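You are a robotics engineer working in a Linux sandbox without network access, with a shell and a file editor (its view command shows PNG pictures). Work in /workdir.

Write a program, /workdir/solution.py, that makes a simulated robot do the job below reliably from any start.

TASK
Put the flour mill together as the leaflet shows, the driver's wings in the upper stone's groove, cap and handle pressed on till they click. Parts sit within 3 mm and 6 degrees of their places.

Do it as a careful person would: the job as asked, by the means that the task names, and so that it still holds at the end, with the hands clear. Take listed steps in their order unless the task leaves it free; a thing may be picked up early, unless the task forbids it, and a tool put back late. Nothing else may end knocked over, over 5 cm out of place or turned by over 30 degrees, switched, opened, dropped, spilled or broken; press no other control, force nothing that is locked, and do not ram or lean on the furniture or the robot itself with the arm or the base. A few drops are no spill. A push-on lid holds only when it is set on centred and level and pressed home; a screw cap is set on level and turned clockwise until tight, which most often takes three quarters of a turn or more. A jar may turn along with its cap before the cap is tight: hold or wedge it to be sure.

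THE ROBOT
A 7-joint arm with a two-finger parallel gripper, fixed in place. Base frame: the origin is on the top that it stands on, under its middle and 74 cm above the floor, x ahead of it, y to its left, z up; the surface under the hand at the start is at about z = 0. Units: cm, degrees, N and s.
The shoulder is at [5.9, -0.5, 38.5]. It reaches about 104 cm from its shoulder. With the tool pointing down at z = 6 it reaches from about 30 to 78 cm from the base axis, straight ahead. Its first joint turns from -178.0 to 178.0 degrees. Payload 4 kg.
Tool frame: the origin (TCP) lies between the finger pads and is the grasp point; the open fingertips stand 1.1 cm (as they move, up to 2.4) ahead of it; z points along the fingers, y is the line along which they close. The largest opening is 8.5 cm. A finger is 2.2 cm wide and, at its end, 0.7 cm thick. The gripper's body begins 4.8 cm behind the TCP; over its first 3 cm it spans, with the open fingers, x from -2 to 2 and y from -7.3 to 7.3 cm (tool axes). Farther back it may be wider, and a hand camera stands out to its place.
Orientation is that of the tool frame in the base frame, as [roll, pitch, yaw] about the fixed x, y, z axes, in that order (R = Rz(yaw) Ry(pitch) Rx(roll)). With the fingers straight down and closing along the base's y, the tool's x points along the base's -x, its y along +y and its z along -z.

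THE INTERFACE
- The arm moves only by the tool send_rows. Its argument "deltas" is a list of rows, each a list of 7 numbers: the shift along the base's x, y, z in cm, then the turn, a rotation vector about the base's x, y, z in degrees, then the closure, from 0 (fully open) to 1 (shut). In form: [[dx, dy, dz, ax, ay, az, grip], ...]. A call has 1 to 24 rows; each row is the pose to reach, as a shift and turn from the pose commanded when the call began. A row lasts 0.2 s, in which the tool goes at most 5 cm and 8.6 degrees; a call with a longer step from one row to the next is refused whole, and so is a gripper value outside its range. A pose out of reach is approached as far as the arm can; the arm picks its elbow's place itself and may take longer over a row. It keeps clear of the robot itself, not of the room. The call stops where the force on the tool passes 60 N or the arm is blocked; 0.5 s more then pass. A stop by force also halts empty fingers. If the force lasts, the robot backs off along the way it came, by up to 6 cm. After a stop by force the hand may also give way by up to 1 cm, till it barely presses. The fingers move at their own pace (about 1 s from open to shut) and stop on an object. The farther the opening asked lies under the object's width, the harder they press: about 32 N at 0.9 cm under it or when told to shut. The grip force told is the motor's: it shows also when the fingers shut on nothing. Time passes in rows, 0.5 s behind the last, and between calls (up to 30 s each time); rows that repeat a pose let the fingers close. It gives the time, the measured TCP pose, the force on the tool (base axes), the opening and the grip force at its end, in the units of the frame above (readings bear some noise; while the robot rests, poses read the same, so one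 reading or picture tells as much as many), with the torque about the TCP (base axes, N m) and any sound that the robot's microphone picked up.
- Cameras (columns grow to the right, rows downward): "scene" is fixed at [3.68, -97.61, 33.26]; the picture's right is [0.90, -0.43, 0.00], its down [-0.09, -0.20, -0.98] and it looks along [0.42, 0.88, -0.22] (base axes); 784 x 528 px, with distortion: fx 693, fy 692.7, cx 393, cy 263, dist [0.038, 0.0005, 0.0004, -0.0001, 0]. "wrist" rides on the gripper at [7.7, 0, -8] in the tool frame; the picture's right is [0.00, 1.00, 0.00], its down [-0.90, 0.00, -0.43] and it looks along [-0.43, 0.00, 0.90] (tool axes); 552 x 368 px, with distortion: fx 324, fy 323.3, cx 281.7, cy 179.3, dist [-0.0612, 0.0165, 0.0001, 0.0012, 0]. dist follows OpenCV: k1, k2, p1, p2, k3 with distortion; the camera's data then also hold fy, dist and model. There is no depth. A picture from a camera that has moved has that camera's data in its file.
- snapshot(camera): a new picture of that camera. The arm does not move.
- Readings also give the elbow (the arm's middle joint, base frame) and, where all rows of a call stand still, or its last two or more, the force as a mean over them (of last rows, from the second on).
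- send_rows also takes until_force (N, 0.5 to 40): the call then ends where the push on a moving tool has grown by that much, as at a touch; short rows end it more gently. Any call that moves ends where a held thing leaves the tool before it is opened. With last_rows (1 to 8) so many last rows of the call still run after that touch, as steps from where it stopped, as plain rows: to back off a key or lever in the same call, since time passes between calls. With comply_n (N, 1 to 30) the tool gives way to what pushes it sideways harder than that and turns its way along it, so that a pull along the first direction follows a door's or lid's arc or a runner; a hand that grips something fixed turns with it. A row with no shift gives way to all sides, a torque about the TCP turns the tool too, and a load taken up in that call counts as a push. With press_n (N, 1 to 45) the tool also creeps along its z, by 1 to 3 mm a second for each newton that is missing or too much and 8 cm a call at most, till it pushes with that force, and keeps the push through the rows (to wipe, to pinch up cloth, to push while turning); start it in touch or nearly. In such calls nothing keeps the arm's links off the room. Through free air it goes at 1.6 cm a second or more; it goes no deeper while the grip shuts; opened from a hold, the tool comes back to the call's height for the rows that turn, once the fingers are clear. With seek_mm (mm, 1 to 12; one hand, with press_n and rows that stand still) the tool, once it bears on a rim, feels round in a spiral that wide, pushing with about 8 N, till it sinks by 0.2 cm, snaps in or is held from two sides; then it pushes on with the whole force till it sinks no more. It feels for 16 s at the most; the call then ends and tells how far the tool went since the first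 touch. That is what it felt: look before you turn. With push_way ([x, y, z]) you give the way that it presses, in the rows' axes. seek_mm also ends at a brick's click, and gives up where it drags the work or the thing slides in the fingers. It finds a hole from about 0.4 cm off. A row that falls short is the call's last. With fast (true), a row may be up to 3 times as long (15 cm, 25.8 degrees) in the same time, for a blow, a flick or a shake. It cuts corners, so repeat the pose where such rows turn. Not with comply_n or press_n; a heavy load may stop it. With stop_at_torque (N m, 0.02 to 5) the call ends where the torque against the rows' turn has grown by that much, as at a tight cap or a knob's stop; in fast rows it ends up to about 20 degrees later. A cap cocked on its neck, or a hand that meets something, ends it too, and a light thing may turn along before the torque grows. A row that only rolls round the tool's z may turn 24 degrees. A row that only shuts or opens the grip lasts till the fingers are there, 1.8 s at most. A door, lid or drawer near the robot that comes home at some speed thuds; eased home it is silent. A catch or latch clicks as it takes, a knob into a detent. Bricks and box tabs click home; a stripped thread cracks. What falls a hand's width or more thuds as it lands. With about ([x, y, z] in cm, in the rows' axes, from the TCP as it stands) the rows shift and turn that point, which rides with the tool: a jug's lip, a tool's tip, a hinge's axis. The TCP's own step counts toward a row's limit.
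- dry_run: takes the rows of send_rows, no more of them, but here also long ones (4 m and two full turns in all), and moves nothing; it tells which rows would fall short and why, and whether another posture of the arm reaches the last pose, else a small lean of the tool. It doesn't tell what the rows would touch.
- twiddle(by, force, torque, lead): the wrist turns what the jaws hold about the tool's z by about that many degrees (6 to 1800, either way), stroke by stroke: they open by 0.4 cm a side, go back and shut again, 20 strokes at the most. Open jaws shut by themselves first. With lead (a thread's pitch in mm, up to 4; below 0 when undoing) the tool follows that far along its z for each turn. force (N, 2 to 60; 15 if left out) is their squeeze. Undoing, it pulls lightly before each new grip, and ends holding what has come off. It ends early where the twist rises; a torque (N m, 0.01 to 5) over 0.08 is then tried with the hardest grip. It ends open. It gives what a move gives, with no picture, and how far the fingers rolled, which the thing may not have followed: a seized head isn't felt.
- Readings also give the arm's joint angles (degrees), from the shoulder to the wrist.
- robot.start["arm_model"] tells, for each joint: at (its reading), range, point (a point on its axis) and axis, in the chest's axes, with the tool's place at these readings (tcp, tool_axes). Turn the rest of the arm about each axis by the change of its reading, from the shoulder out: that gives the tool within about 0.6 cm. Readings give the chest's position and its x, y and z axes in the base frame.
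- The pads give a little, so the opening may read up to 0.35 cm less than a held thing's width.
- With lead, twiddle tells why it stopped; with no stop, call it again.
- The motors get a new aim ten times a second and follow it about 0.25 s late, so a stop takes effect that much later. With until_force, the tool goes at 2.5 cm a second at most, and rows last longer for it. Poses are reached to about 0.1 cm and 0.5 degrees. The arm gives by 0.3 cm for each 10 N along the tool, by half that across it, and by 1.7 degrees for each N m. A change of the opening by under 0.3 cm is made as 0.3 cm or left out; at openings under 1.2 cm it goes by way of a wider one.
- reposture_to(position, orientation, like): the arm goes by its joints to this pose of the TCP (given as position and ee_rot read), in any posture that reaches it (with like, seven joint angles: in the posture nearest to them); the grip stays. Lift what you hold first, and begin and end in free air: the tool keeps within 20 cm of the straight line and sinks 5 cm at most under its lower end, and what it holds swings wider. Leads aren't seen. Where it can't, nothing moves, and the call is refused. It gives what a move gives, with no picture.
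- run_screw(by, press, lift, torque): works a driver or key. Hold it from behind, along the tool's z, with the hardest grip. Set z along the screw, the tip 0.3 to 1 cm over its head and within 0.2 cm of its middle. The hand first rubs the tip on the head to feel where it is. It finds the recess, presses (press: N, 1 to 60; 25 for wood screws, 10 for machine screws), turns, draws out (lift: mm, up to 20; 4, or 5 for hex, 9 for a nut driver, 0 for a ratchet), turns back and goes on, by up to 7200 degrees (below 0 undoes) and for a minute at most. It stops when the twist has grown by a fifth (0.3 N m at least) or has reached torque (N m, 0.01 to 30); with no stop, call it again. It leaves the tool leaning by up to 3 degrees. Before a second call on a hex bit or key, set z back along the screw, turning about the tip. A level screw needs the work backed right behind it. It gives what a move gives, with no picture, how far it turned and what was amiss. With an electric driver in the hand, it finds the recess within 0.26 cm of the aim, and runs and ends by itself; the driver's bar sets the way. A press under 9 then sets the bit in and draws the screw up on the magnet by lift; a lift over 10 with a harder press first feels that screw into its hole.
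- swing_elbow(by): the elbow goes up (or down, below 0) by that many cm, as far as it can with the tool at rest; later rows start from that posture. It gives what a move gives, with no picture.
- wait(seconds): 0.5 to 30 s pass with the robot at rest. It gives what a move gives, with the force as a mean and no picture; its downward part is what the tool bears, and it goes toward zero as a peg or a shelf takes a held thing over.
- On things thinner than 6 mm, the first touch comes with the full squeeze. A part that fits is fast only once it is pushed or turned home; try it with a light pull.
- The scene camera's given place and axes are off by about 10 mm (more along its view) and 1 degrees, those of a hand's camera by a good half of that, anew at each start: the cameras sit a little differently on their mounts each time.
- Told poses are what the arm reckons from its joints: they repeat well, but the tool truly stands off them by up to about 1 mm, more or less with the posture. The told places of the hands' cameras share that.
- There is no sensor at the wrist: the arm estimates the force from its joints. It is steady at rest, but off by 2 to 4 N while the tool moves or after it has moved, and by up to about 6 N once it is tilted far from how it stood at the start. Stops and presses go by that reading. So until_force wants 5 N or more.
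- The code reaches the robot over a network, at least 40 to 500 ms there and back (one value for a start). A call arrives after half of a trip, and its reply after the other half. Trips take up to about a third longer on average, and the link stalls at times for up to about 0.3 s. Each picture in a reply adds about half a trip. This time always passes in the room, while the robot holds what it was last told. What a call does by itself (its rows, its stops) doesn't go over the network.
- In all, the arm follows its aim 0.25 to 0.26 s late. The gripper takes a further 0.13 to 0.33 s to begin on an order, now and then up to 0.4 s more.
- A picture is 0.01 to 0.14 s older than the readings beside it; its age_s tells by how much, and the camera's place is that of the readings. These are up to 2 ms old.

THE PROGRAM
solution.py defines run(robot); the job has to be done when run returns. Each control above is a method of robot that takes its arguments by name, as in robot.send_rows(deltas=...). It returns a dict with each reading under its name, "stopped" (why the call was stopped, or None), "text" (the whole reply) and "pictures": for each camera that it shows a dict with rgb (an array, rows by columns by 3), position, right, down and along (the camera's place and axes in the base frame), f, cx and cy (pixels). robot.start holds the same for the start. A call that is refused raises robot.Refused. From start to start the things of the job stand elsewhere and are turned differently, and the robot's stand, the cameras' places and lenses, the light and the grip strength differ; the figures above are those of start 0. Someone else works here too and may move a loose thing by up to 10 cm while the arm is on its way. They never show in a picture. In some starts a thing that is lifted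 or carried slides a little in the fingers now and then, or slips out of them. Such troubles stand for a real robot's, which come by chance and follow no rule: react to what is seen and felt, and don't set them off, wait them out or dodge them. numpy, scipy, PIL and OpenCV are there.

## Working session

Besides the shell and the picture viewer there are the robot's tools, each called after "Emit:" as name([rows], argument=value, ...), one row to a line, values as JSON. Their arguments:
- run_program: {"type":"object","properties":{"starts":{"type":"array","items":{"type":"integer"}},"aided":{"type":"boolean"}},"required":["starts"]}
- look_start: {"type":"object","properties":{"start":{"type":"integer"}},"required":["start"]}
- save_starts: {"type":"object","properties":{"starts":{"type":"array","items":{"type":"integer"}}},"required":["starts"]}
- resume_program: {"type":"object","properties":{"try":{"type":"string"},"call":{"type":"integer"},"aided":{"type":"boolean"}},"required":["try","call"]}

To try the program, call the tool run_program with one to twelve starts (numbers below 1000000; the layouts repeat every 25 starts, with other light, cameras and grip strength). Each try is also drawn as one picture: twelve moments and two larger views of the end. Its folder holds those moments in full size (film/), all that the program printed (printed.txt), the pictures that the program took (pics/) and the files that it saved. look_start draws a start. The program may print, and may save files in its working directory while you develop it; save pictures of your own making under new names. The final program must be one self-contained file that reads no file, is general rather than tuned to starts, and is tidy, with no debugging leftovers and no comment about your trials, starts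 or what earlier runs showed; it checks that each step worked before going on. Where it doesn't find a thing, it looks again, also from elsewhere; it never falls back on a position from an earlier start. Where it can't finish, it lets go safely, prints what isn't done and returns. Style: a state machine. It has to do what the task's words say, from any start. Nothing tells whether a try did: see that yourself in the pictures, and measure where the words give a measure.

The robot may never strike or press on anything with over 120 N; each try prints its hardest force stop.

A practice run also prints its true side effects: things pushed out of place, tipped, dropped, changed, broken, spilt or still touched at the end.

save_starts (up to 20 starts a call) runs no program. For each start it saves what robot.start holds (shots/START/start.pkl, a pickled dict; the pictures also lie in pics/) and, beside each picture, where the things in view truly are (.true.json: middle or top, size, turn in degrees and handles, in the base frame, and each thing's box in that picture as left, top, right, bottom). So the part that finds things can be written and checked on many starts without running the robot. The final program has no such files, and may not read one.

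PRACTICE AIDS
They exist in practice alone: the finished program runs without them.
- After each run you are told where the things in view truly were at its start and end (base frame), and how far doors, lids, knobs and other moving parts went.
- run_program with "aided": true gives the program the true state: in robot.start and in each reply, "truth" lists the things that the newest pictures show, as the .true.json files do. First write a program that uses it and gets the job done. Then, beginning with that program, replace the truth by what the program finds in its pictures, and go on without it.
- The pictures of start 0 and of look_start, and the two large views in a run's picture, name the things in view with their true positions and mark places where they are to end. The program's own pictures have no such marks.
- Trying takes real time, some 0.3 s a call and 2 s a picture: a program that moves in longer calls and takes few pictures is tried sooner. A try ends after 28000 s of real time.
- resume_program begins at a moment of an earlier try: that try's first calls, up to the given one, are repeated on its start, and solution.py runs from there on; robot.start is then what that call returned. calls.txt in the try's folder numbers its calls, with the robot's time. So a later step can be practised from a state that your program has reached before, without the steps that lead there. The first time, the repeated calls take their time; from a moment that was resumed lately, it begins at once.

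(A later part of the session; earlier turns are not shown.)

View /workdir/tmp/m.png

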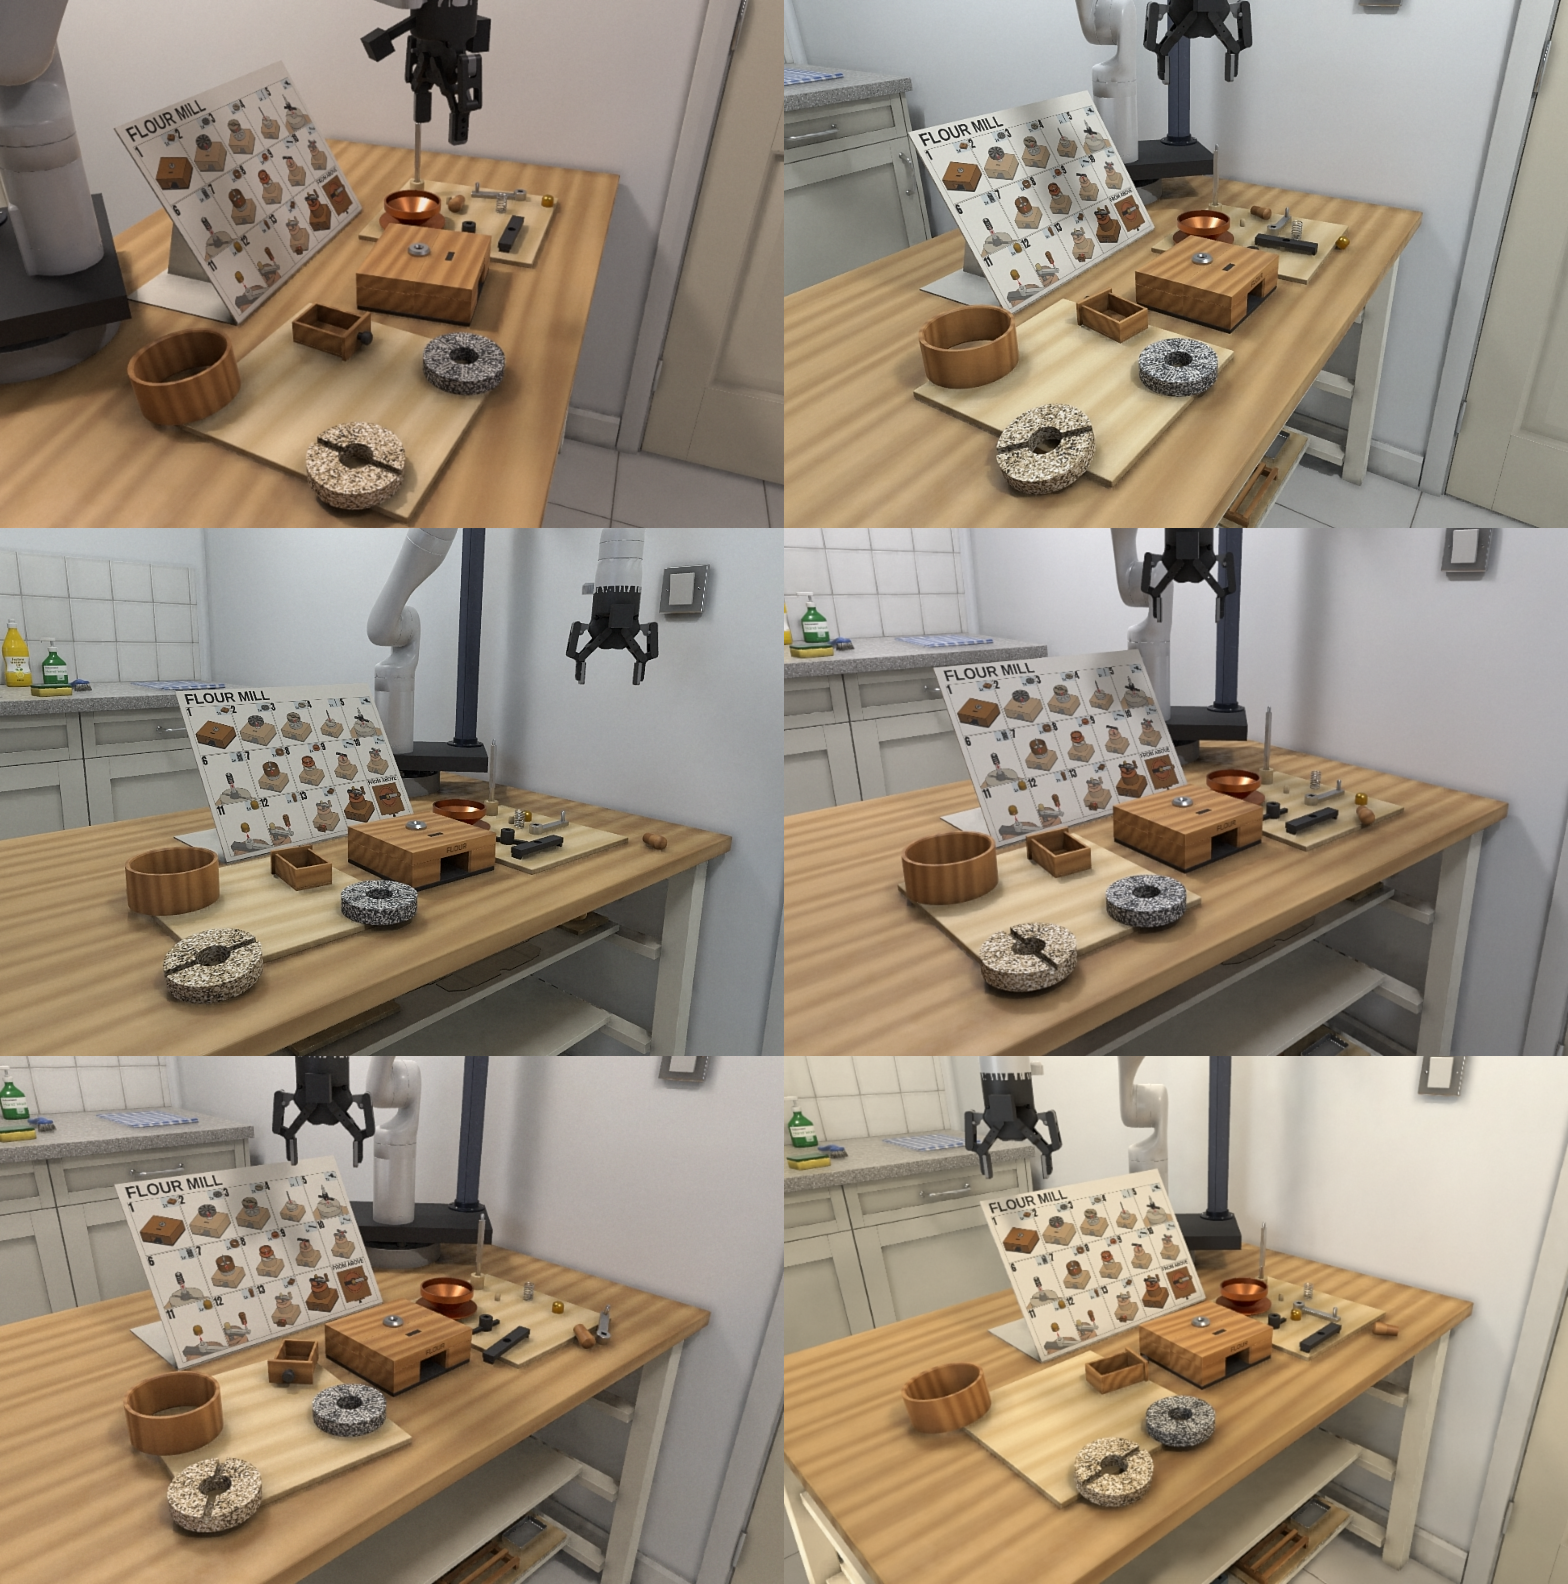

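View /workdir/tmp/m2.png

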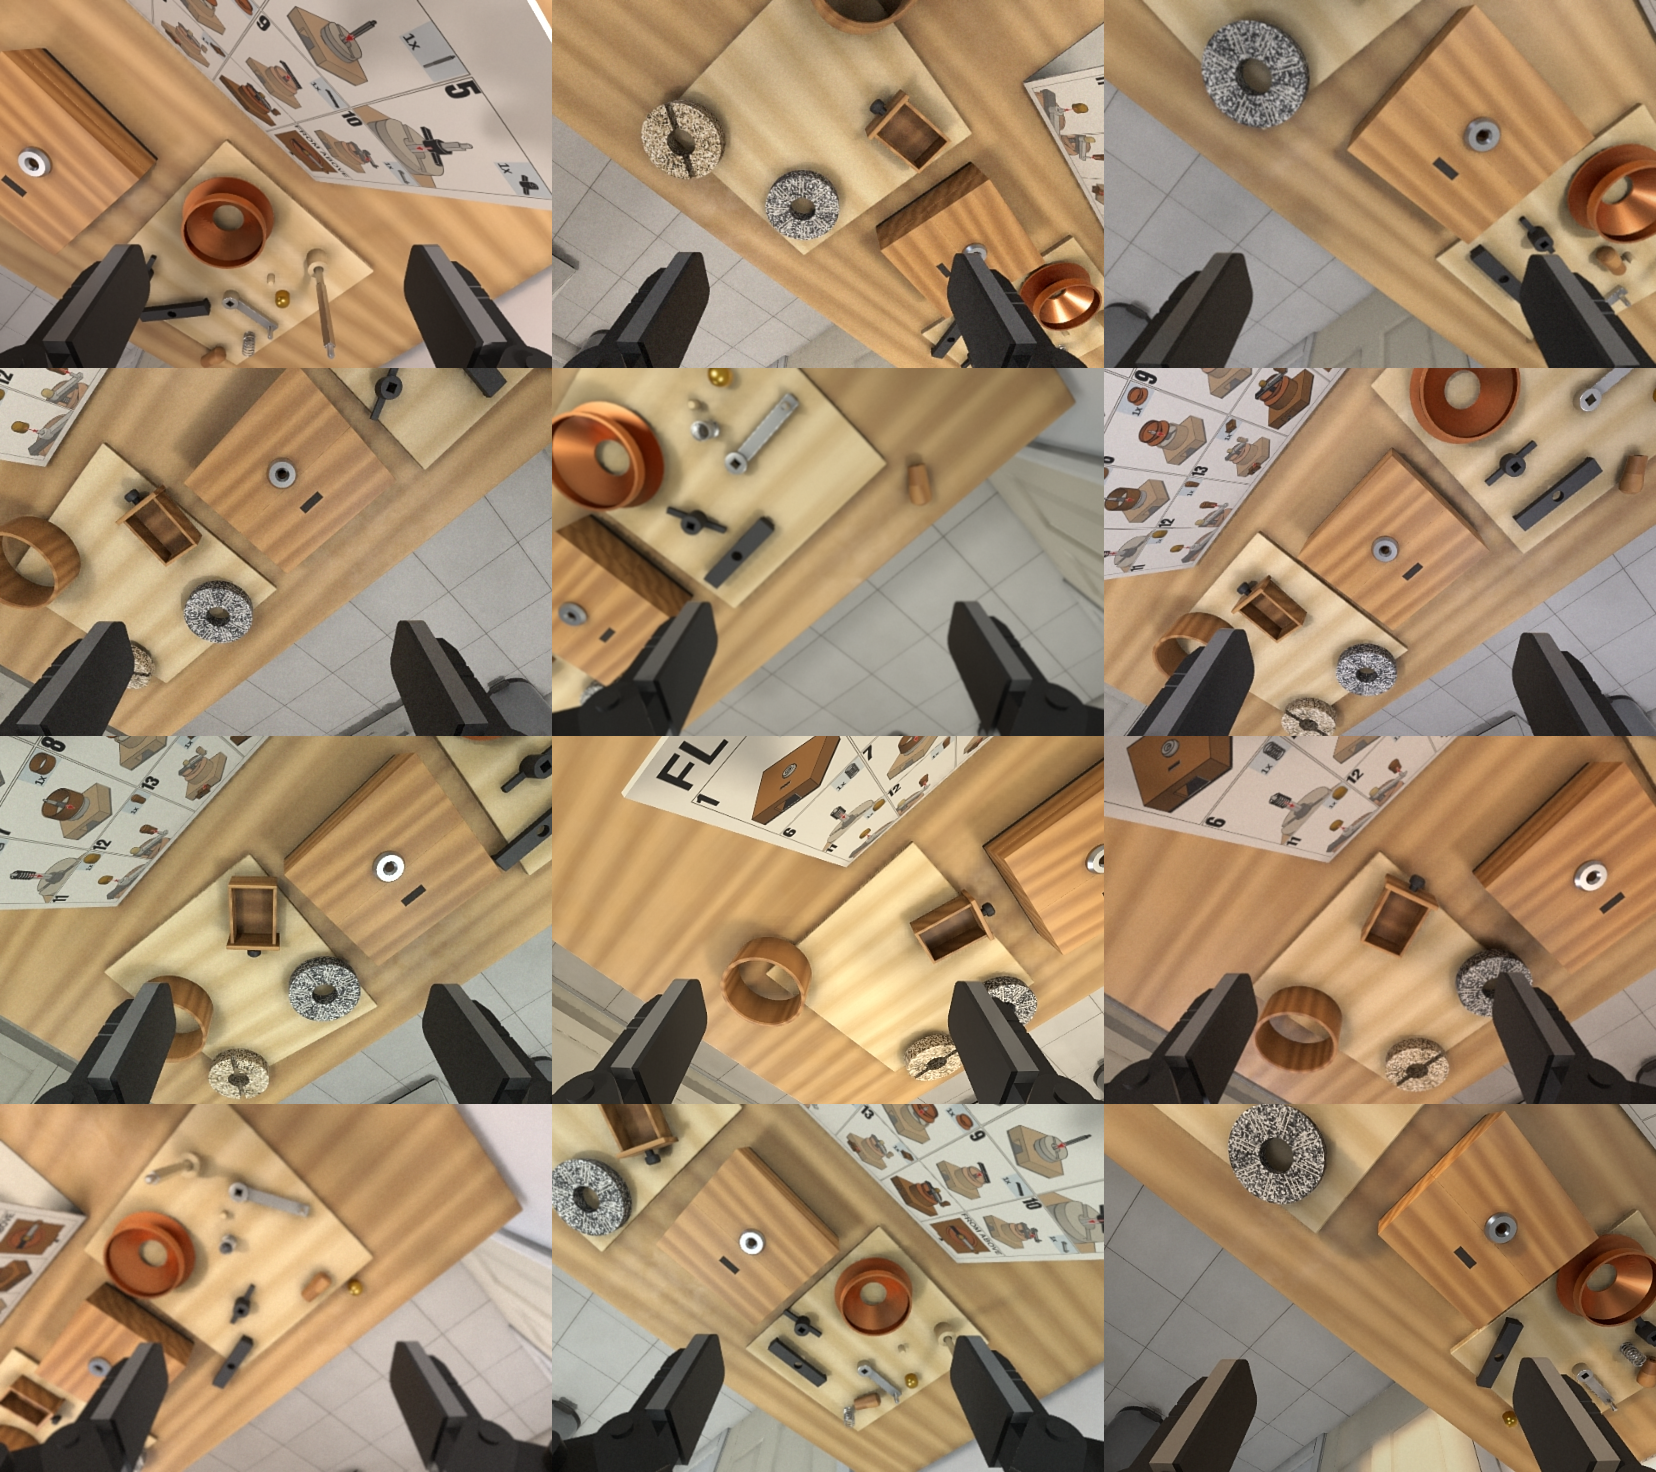

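```bash
mkdir -p /workdir/dev; cd /workdir; cat > dev/base0.py <<'E'
import math, json, pickle
import numpy as np, cv2
from scipy.spatial.transform import Rotation as Rot

def rpy(a): return Rot.from_euler('xyz', a, degrees=True).as_matrix()
def torpy(R): return Rot.from_matrix(R).as_euler('xyz', degrees=True)
def rv(v): return Rot.from_rotvec(v, degrees=True).as_matrix()
def unit(v):
    v=np.asarray(v,float); return v/np.linalg.norm(v)
def down(yaw):
    return rv([0,0,yaw])@rpy([180,0,180])
CAM_P=np.array([7.7,0,-8.]); CAM_R=np.array([[0,1,0],[-0.9026,0,-0.4305],[-0.4305,0,0.9026]]).T
def look_pose(target, dirn, dist, up):
    a=unit(dirn); r=unit(np.cross(a,up)); d=np.cross(a,r)
    Rc=np.array([r,d,a]).T
    R=Rc@CAM_R.T
    return np.asarray(target)-a*dist-R@CAM_P, R
class Arm:
    def __init__(s,robot):
        s.r=robot; s.last=robot.start; s.p=np.array(s.last['position'],float); s.R=rpy(s.last['ee_rot']); s.g=0.0; s.n=0
    def move(s,p=None,R=None,g=None,step=4.5,astep=8,**kw):
        p=s.p if p is None else np.array(p,float); R=s.R if R is None else R
        if g is not None: s.g=g
        d=p-s.p; w=Rot.from_matrix(R@s.R.T).as_rotvec(degrees=True)
        n=max(1,int(math.ceil(max(np.linalg.norm(d)/step,np.linalg.norm(w)/astep))))
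        while n>0:
            k=min(n,24); d=p-s.p; w=Rot.from_matrix(R@s.R.T).as_rotvec(degrees=True)
            rows=[list(d*(i+1)/n)+list(w*(i+1)/n)+[s.g] for i in range(k)]
            s.last=s.r.send_rows(deltas=rows,**kw)
            if s.last['stopped']:
                print('STOP',s.last['text'])
                s.p=np.array(s.last['position'],float); s.R=rpy(s.last['ee_rot']); return False
            s.p=s.p+d*k/n; s.R=rv(w*k/n)@s.R; n-=k
        return True
    def repost(s,p,R,like=None):
        kw={} if like is None else dict(like=list(like))
        s.last=s.r.reposture_to(position=[float(x) for x in p],orientation=[float(x) for x in torpy(R)],**kw)
        s.p=np.array(p,float); s.R=R
    def snap(s,name,cam='wrist'):
        o=s.r.snapshot(camera=cam)
        pickle.dump(o,open(name+'.pkl','wb'))
        return o
E
cat > dev/ex1.py <<'E'
def run(robot):
    A=Arm(robot)
    T={t['name']:t for t in robot.start['truth']}
    print(robot.start.keys())
    L=T['flour mill leaflet']; c=np.array(L['centre']); y=math.radians(L['yaw'])
    u=np.array([math.cos(y),math.sin(y),0]); n=np.array([math.sin(y),-math.cos(y),0])
    print(u,n)
    nf=unit(n*math.cos(math.radians(30))+np.array([0,0,math.sin(math.radians(30))]))
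    A.move(A.p+[0,0,8])
    print(A.last['text'],A.last.keys())
    p,R=look_pose(c,-unit(n*0.7+[0,0,0.7]),42,[0,0,1])
    print(p,torpy(R))
    try:
        A.repost(p,R)
    except robot.Refused as e:
        print('refused',e); return
    print(A.last['text'])
    A.snap('all')
    upv=np.cross(nf,u)
    print(upv)
    for j,(v,) in enumerate([(7.5,),(-1,),(-8,)]):
        for i,a in enumerate([-14,0,14] if j%2==0 else [14,0,-14]):
            tgt=c+n*1.5+u*a+upv*v
            p,R=look_pose(tgt+upv*-1.5,-unit(n*0.7+[0,0,0.7]),22+4*j,[0,0,1])
            print(p)
            A.move(p,R)
            A.snap(f'l{j}_{a}')
    print(A.last['text'])
E
cat dev/base0.py dev/ex1.py > solution.py
```

```text
(no output)
```

Emit:
run_program(starts=[3], aided=true)

```text
start 3: the program ran to its end; ended at 1 s after 2 calls; force stops 0; side effects: none; picture: runs/003_start3/film.png
truly, at the start (base frame, cm): flour mill housing middle [55.7, 6.2, 3.5], turned 135.0 degrees; bed stone middle [76.5, -4.1, 2.1], turned 145.0 degrees; runner stone middle [87.5, -21.1, 2.1], turned -93.0 degrees; wooden hoop middle [67.3, -29.5, 3.7], turned -44.0 degrees; flour drawer middle [61.9, -10.7, 2.9], turned -55.0 degrees; spindle middle [23.4, 17.4, 8.8], turned 138.0 degrees; winged driver middle [46.2, 17.1, 2.2], turned 162.0 degrees; short spring middle [38.1, 29.2, 2.6], turned -97.0 degrees; hopper middle [35.4, 11.3, 3.3], turned 138.0 degrees; bearing bar middle [42.5, 25.1, 1.9], turned 50.0 degrees; mill crank middle [32.3, 28.1, 2.5], turned 138.0 degrees; crank handle middle [26.0, 26.6, 2.2], turned -160.0 degrees; spindle cap middle [43.0, 36.5, 1.4], turned 73.0 degrees; flour mill leaflet middle [33.1, -17.4, 13.3], turned 136.0 degrees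; hopper board middle [35.2, 21.6, 1.9], turned 138.0 degrees; millstone board middle [72.5, -15.9, 0.5], turned 135.0 degrees
truly, at the end (base frame, cm): flour mill housing middle [55.7, 6.2, 3.5], turned 135.0 degrees; bed stone middle [76.5, -4.1, 2.1], turned 145.0 degrees; runner stone middle [87.5, -21.1, 2.1], turned -93.0 degrees; wooden hoop middle [67.3, -29.5, 3.7], turned -44.0 degrees; flour drawer middle [61.9, -10.7, 2.9], turned -55.0 degrees; spindle middle [23.4, 17.4, 8.8], turned 138.0 degrees; winged driver middle [46.2, 17.1, 2.2], turned 162.0 degrees; short spring middle [38.1, 29.2, 2.6], turned -97.0 degrees; hopper middle [35.4, 11.3, 3.3], turned 138.0 degrees; bearing bar middle [42.5, 25.1, 1.9], turned 50.0 degrees; mill crank middle [32.3, 28.1, 2.5], turned 138.0 degrees; crank handle middle [26.0, 26.6, 2.2], turned -160.0 degrees; spindle cap middle [43.0, 36.5, 1.4], turned 73.0 degrees
dict_keys(['stopped', 'text', 't', 'position', 'ee_rot', 'contact_force', 'wrist_torque', 'grip_width', 'grasp_force', 'joint angles', 'elbow', 'chest position', 'chest axes', 'truth', 'pictures', 'arm_model'])
[-0.7193398   0.69465837  0.        ] [0.69465837 0.7193398  0.        ]
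t: 1.0
position: [54.2, 4.38, 42.7]
ee_rot: [-179.9, 0.3, -179.9]
contact_force: [-0.1, 0.4, -1.5]
wrist_torque: [-0.14, -0.03, 0.14]
grip_width: 8.51
grasp_force: 0.0
joint angles: [-24.4, 32.9, -54.9, 71.0, 26.6, 88.4, 153.8]
elbow: [26.1, -10.0, 74.11]
joints allow a turn about the tool's z of: [360.0, -50.0]
chest position: [0.01, -0.01, 38.49]
chest axes: [[1.0, 0.0, 0.0], [0.0, 1.0, 0.0], [0.0, 0.0, 1.0]] dict_keys(['stopped', 'text', 't', 'position', 'ee_rot', 'contact_force', 'wrist_torque', 'grip_width', 'grasp_force', 'joint angles', 'elbow', "joints allow a turn about the tool's z of", 'chest position', 'chest axes', 'truth', 'pictures'])
[50.27736337  0.38768048 33.06952473] [ 180.          -70.49906316 -134.        ]
refused it found no way there; nothing moved
```

```bash
cd /workdir; sed -i 's/,\[0,0,1\])$/,[0,0,-1])/' dev/ex1.py; grep -n look_pose dev/ex1.py; cat dev/base0.py dev/ex1.py > solution.py; ls -R runs/003_start3; cat runs/003_start3/calls.txt
cat > /tmp/kin.py <<'E'
import pickle,numpy as np
from scipy.spatial.transform import Rotation as Rot
np.set_printoptions(precision=3,suppress=True,linewidth=150)
for s in (0,1,3,9):
    m=pickle.load(open(f'/workdir/shots/{s}/start.pkl','rb'))['arm_model']
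    P=np.array(m['point']);A=np.array(m['axis']);q=np.array(m['at']);t=np.array(m['tcp']);R=np.array(m['tool_axes']).T
    for i in range(7):
        a=A[i]/np.linalg.norm(A[i]);M=Rot.from_rotvec(-a*q[i],degrees=True).as_matrix()
        P[i+1:]=(P[i+1:]-P[i])@M.T+P[i];A[i+1:]=A[i+1:]@M.T;t=M@(t-P[i])+P[i];R=M@R
    print(np.hstack([P,A]));print(t);print(R)
E
python3 /tmp/kin.py
```

```text
11:    p,R=look_pose(c,-unit(n*0.7+[0,0,0.7]),42,[0,0,-1])
24:            p,R=look_pose(tgt+upv*-1.5,-unit(n*0.7+[0,0,0.7]),22+4*j,[0,0,-1])
runs/003_start3:
calls.txt
film
film.png
pics
printed.txt
solution.py

runs/003_start3/film:
00_0s.png
01_0s.png
02_0s.png
03_0s.png
04_0s.png
05_0s.png
06_1s.png
07_1s.png
08_1s.png
09_1s.png
10_1s.png
11_1s.png

runs/003_start3/pics:
000_scene.json
000_scene.png
000_wrist.json
000_wrist.png
1 1.0 s send_rows
[[  6.      0.    -12.83    0.      0.      1.   ]
 [  6.001  -0.539   0.      0.      1.      0.   ]
 [  5.997  -1.171  21.04   -0.      0.     -1.   ]
 [  5.995  -0.541  42.078   0.      1.     -0.   ]
 [  5.988   0.097  62.922  -0.     -0.     -1.   ]
 [  5.994   0.115  73.511   0.      1.      0.   ]
 [  5.99    0.13   90.261  -0.      0.     -1.   ]]
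[  5.984   0.126 104.461]
[[-1. -0.  0.]
 [ 0. -1. -0.]
 [ 0. -0.  1.]]
[[  6.      0.    -12.83    0.      0.      1.   ]
 [  6.004  -0.538   0.      0.      1.      0.   ]
 [  6.     -1.171  21.041  -0.     -0.     -1.   ]
 [  6.002  -0.532  42.074   0.      1.      0.   ]
 [  5.998   0.096  62.914  -0.      0.     -1.   ]
 [  6.004   0.12   73.512   0.      1.      0.   ]
 [  6.006   0.134  90.252  -0.     -0.     -1.   ]]
[  6.008   0.136 104.462]
[[-1.  0.  0.]
 [-0. -1.  0.]
 [ 0.  0.  1.]]
[[  6.      0.    -12.83    0.      0.      1.   ]
 [  6.003  -0.541   0.     -0.      1.      0.   ]
 [  5.991  -1.172  21.039   0.     -0.     -1.   ]
 [  5.991  -0.543  42.075   0.      1.     -0.   ]
 [  5.988   0.096  62.924   0.     -0.     -1.   ]
 [  5.98    0.113  73.516   0.      1.      0.   ]
 [  5.989   0.129  90.266   0.     -0.     -1.   ]]
[  5.991   0.125 104.466]
[[-1.  0. -0.]
 [-0. -1.  0.]
 [-0.  0.  1.]]
[[  6.      0.    -12.83    0.      0.      1.   ]
 [  5.998  -0.538   0.      0.      1.      0.   ]
 [  6.001  -1.175  21.038   0.      0.     -1.   ]
 [  5.999  -0.543  42.077  -0.      1.     -0.   ]
 [  5.995   0.1    62.92   -0.      0.     -1.   ]
 [  5.999   0.117  73.516  -0.      1.      0.   ]
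 [  6.005   0.139  90.256  -0.     -0.     -1.   ]]
[  6.007   0.141 104.466]
[[-1.  0.  0.]
 [-0. -1.  0.]
 [ 0.  0.  1.]]
```

Emit:
run_program(starts=[3], aided=true)

```text
start 3: the program ran to its end; ended at 23 s after 21 calls; force stops 0; side effects: none; picture: runs/004_start3/film.png
truly, at the start (base frame, cm): flour mill housing middle [55.7, 6.2, 3.5], turned 135.0 degrees; bed stone middle [76.5, -4.1, 2.1], turned 145.0 degrees; runner stone middle [87.5, -21.1, 2.1], turned -93.0 degrees; wooden hoop middle [67.3, -29.5, 3.7], turned -44.0 degrees; flour drawer middle [61.9, -10.7, 2.9], turned -55.0 degrees; spindle middle [23.4, 17.4, 8.8], turned 138.0 degrees; winged driver middle [46.2, 17.1, 2.2], turned 162.0 degrees; short spring middle [38.1, 29.2, 2.6], turned -97.0 degrees; hopper middle [35.4, 11.3, 3.3], turned 138.0 degrees; bearing bar middle [42.5, 25.1, 1.9], turned 50.0 degrees; mill crank middle [32.3, 28.1, 2.5], turned 138.0 degrees; crank handle middle [26.0, 26.6, 2.2], turned -160.0 degrees; spindle cap middle [43.0, 36.5, 1.4], turned 73.0 degrees; flour mill leaflet middle [33.1, -17.4, 13.3], turned 136.0 degrees; hopper board middle [35.2, 21.6, 1.9], turned 138.0 degrees; millstone board middle [72.5, -15.9, 0.5], turned 135.0 degrees
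truly, at the end (base frame, cm): flour mill housing middle [55.7, 6.2, 3.5], turned 135.0 degrees; bed stone middle [76.5, -4.1, 2.1], turned 145.0 degrees; runner stone middle [87.5, -21.1, 2.1], turned -93.0 degrees; wooden hoop middle [67.3, -29.5, 3.7], turned -44.0 degrees; flour drawer middle [61.9, -10.7, 2.9], turned -55.0 degrees; spindle middle [23.4, 17.4, 8.8], turned 138.0 degrees; winged driver middle [46.2, 17.1, 2.2], turned 162.0 degrees; short spring middle [38.1, 29.2, 2.6], turned -97.0 degrees; hopper middle [35.4, 11.3, 3.3], turned 138.0 degrees; bearing bar middle [42.5, 25.1, 1.9], turned 50.0 degrees; mill crank middle [32.3, 28.1, 2.5], turned 138.0 degrees; crank handle middle [26.0, 26.6, 2.2], turned -160.0 degrees; spindle cap middle [43.0, 36.5, 1.4], turned 73.0 degrees; flour mill leaflet middle [33.1, -17.4, 13.3], turned 136.0 degrees; hopper board middle [35.2, 21.6, 1.9], turned 138.0 degrees
dict_keys(['stopped', 'text', 't', 'position', 'ee_rot', 'contact_force', 'wrist_torque', 'grip_width', 'grasp_force', 'joint angles', 'elbow', 'chest position', 'chest axes', 'truth', 'pictures', 'arm_model'])
[-0.7193398   0.69465837  0.        ] [0.69465837 0.7193398  0.        ]
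t: 1.0
position: [54.2, 4.37, 42.68]
ee_rot: [-179.9, 0.3, -179.9]
contact_force: [-0.1, 0.5, -1.6]
wrist_torque: [-0.14, 0.0, 0.15]
grip_width: 8.51
grasp_force: 0.0
joint angles: [-24.5, 32.9, -54.9, 71.0, 26.6, 88.4, 153.8]
elbow: [26.1, -10.0, 74.11]
joints allow a turn about the tool's z of: [360.0, -50.0]
chest position: [0.01, -0.01, 38.49]
chest axes: [[1.0, 0.0, 0.0], [0.0, 1.0, 0.0], [0.0, 0.0, 1.0]] dict_keys(['stopped', 'text', 't', 'position', 'ee_rot', 'contact_force', 'wrist_torque', 'grip_width', 'grasp_force', 'joint angles', 'elbow', "joints allow a turn about the tool's z of", 'chest position', 'chest axes', 'truth', 'pictures'])
[46.83306584 -3.17899403 38.02778577] [180.          19.50093684  46.        ]
t: 6.7
position: [46.84, -3.15, 38.07]
ee_rot: [-179.9, 19.4, 46.4]
contact_force: [0.7, 1.4, -1.4]
wrist_torque: [-0.36, 0.09, 0.13]
grip_width: 8.51
grasp_force: 0.1
joint angles: [30.3, 28.6, 40.8, 82.6, -2.5, 86.6, 55.5]
elbow: [24.1, 9.8, 75.21]
chest position: [0.01, -0.01, 38.49]
chest axes: [[1.0, 0.0, 0.0], [0.0, 1.0, 0.0], [0.0, 0.0, 1.0]]
[-0.34732919 -0.3596699   0.8660254 ]
[ 46.0378826  -24.15622193  29.08180257]
[ 35.96712539 -14.43100474  29.08180257]
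[25.89636819 -4.70578756 29.08180257]
[30.81345684  0.3860068  24.54901376]
[40.88421405 -9.33921039 24.54901376]
[ 50.95497125 -19.06442757  24.54901376]
[ 55.35106612 -14.51213807  21.31526306]
[45.28030892 -4.78692088 21.31526306]
[35.20955171  4.9382963  21.31526306]
t: 22.9
position: [35.21, 4.93, 21.31]
ee_rot: [179.9, 19.4, 46.0]
contact_force: [1.7, -0.8, 0.7]
wrist_torque: [0.08, 0.19, -0.04]
grip_width: 8.51
grasp_force: 0.1
joint angles: [44.4, 30.8, 35.9, 116.5, -7.6, 54.1, 41.3]
elbow: [22.1, 14.88, 74.4]
joints allow a turn about the tool's z of: [290.0, -220.0]
chest position: [0.01, -0.01, 38.49]
chest axes: [[1.0, 0.0, 0.0], [0.0, 1.0, 0.0], [0.0, 0.0, 1.0]]
```

```bash
cd /workdir; ls runs/004_start3 runs/004_start3/pics | head -60; python3 -c "
import cv2,numpy as np,pickle
def g(n): return pickle.load(open(f'runs/004_start3/{n}.pkl','rb'))['pictures']['wrist']['rgb'][::-1,::-1,::-1]
cv2.imwrite('tmp/m.png',np.vstack([np.hstack([g(f'l{j}_{a}') for a in (-14,0,14)]) for j in range(3)]))
cv2.imwrite('tmp/m2.png',cv2.resize(g('all'),None,fx=2.5,fy=2.5,interpolation=cv2.INTER_CUBIC))
"
```

```text
runs/004_start3:
all.pkl
calls.txt
film
film.png
l0_-14.pkl
l0_0.pkl
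l0_14.pkl
l1_-14.pkl
l1_0.pkl
l1_14.pkl
l2_-14.pkl
l2_0.pkl
l2_14.pkl
pics
printed.txt
solution.py

runs/004_start3/pics:
000_scene.json
000_scene.png
000_wrist.json
000_wrist.png
004_wrist.json
004_wrist.png
006_wrist.json
006_wrist.png
008_wrist.json
008_wrist.png
011_wrist.json
011_wrist.png
013_wrist.json
013_wrist.png
015_wrist.json
015_wrist.png
017_wrist.json
017_wrist.png
020_wrist.json
020_wrist.png
022_wrist.json
022_wrist.png
024_wrist.json
024_wrist.png
```

View /workdir/tmp/m.png

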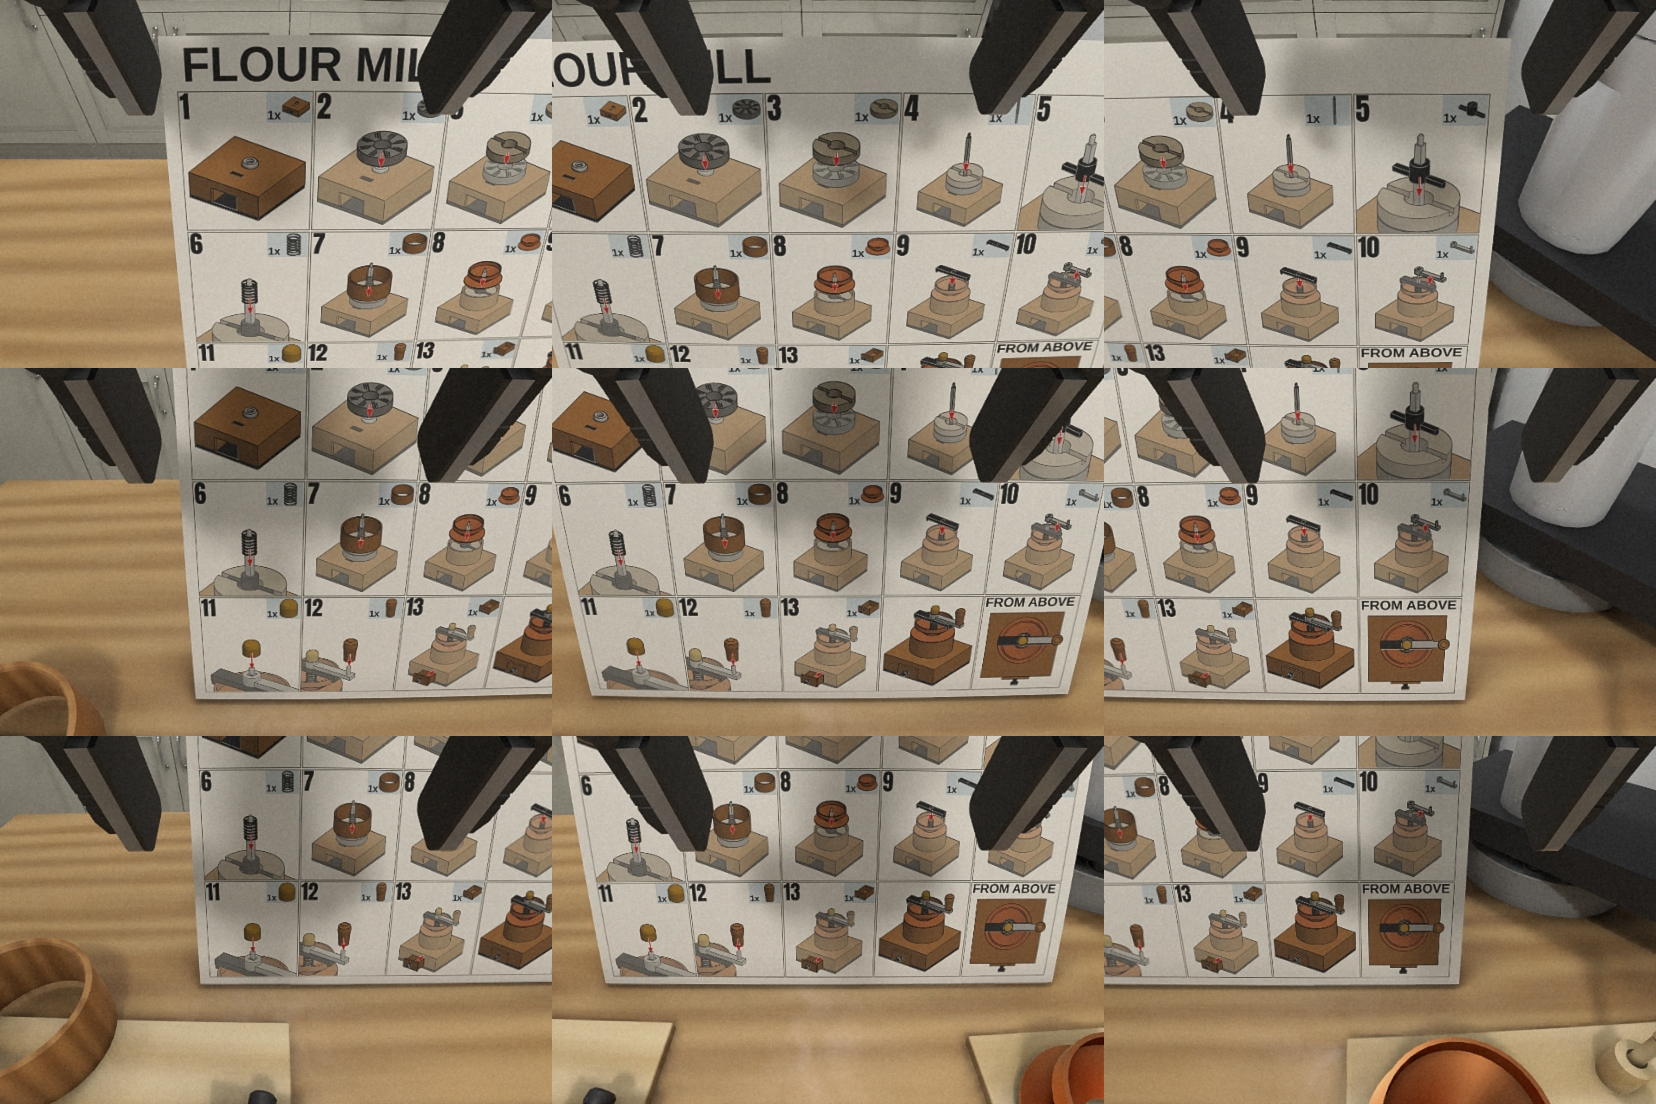

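```bash
cd /workdir; python3 -c "
import cv2,numpy as np,pickle
def g(n): return pickle.load(open(f'runs/004_start3/{n}.pkl','rb'))['pictures']['wrist']['rgb'][::-1,::-1,::-1]
z=lambda im,f:cv2.resize(im,None,fx=f,fy=f,interpolation=cv2.INTER_CUBIC)
a=z(g('l0_14')[90:345,10:400],4)
b=z(g('l1_14')[110:330,0:390],4)
cv2.imwrite('tmp/m.png',np.vstack([a,b]))
"
```

```text
(no output)
```

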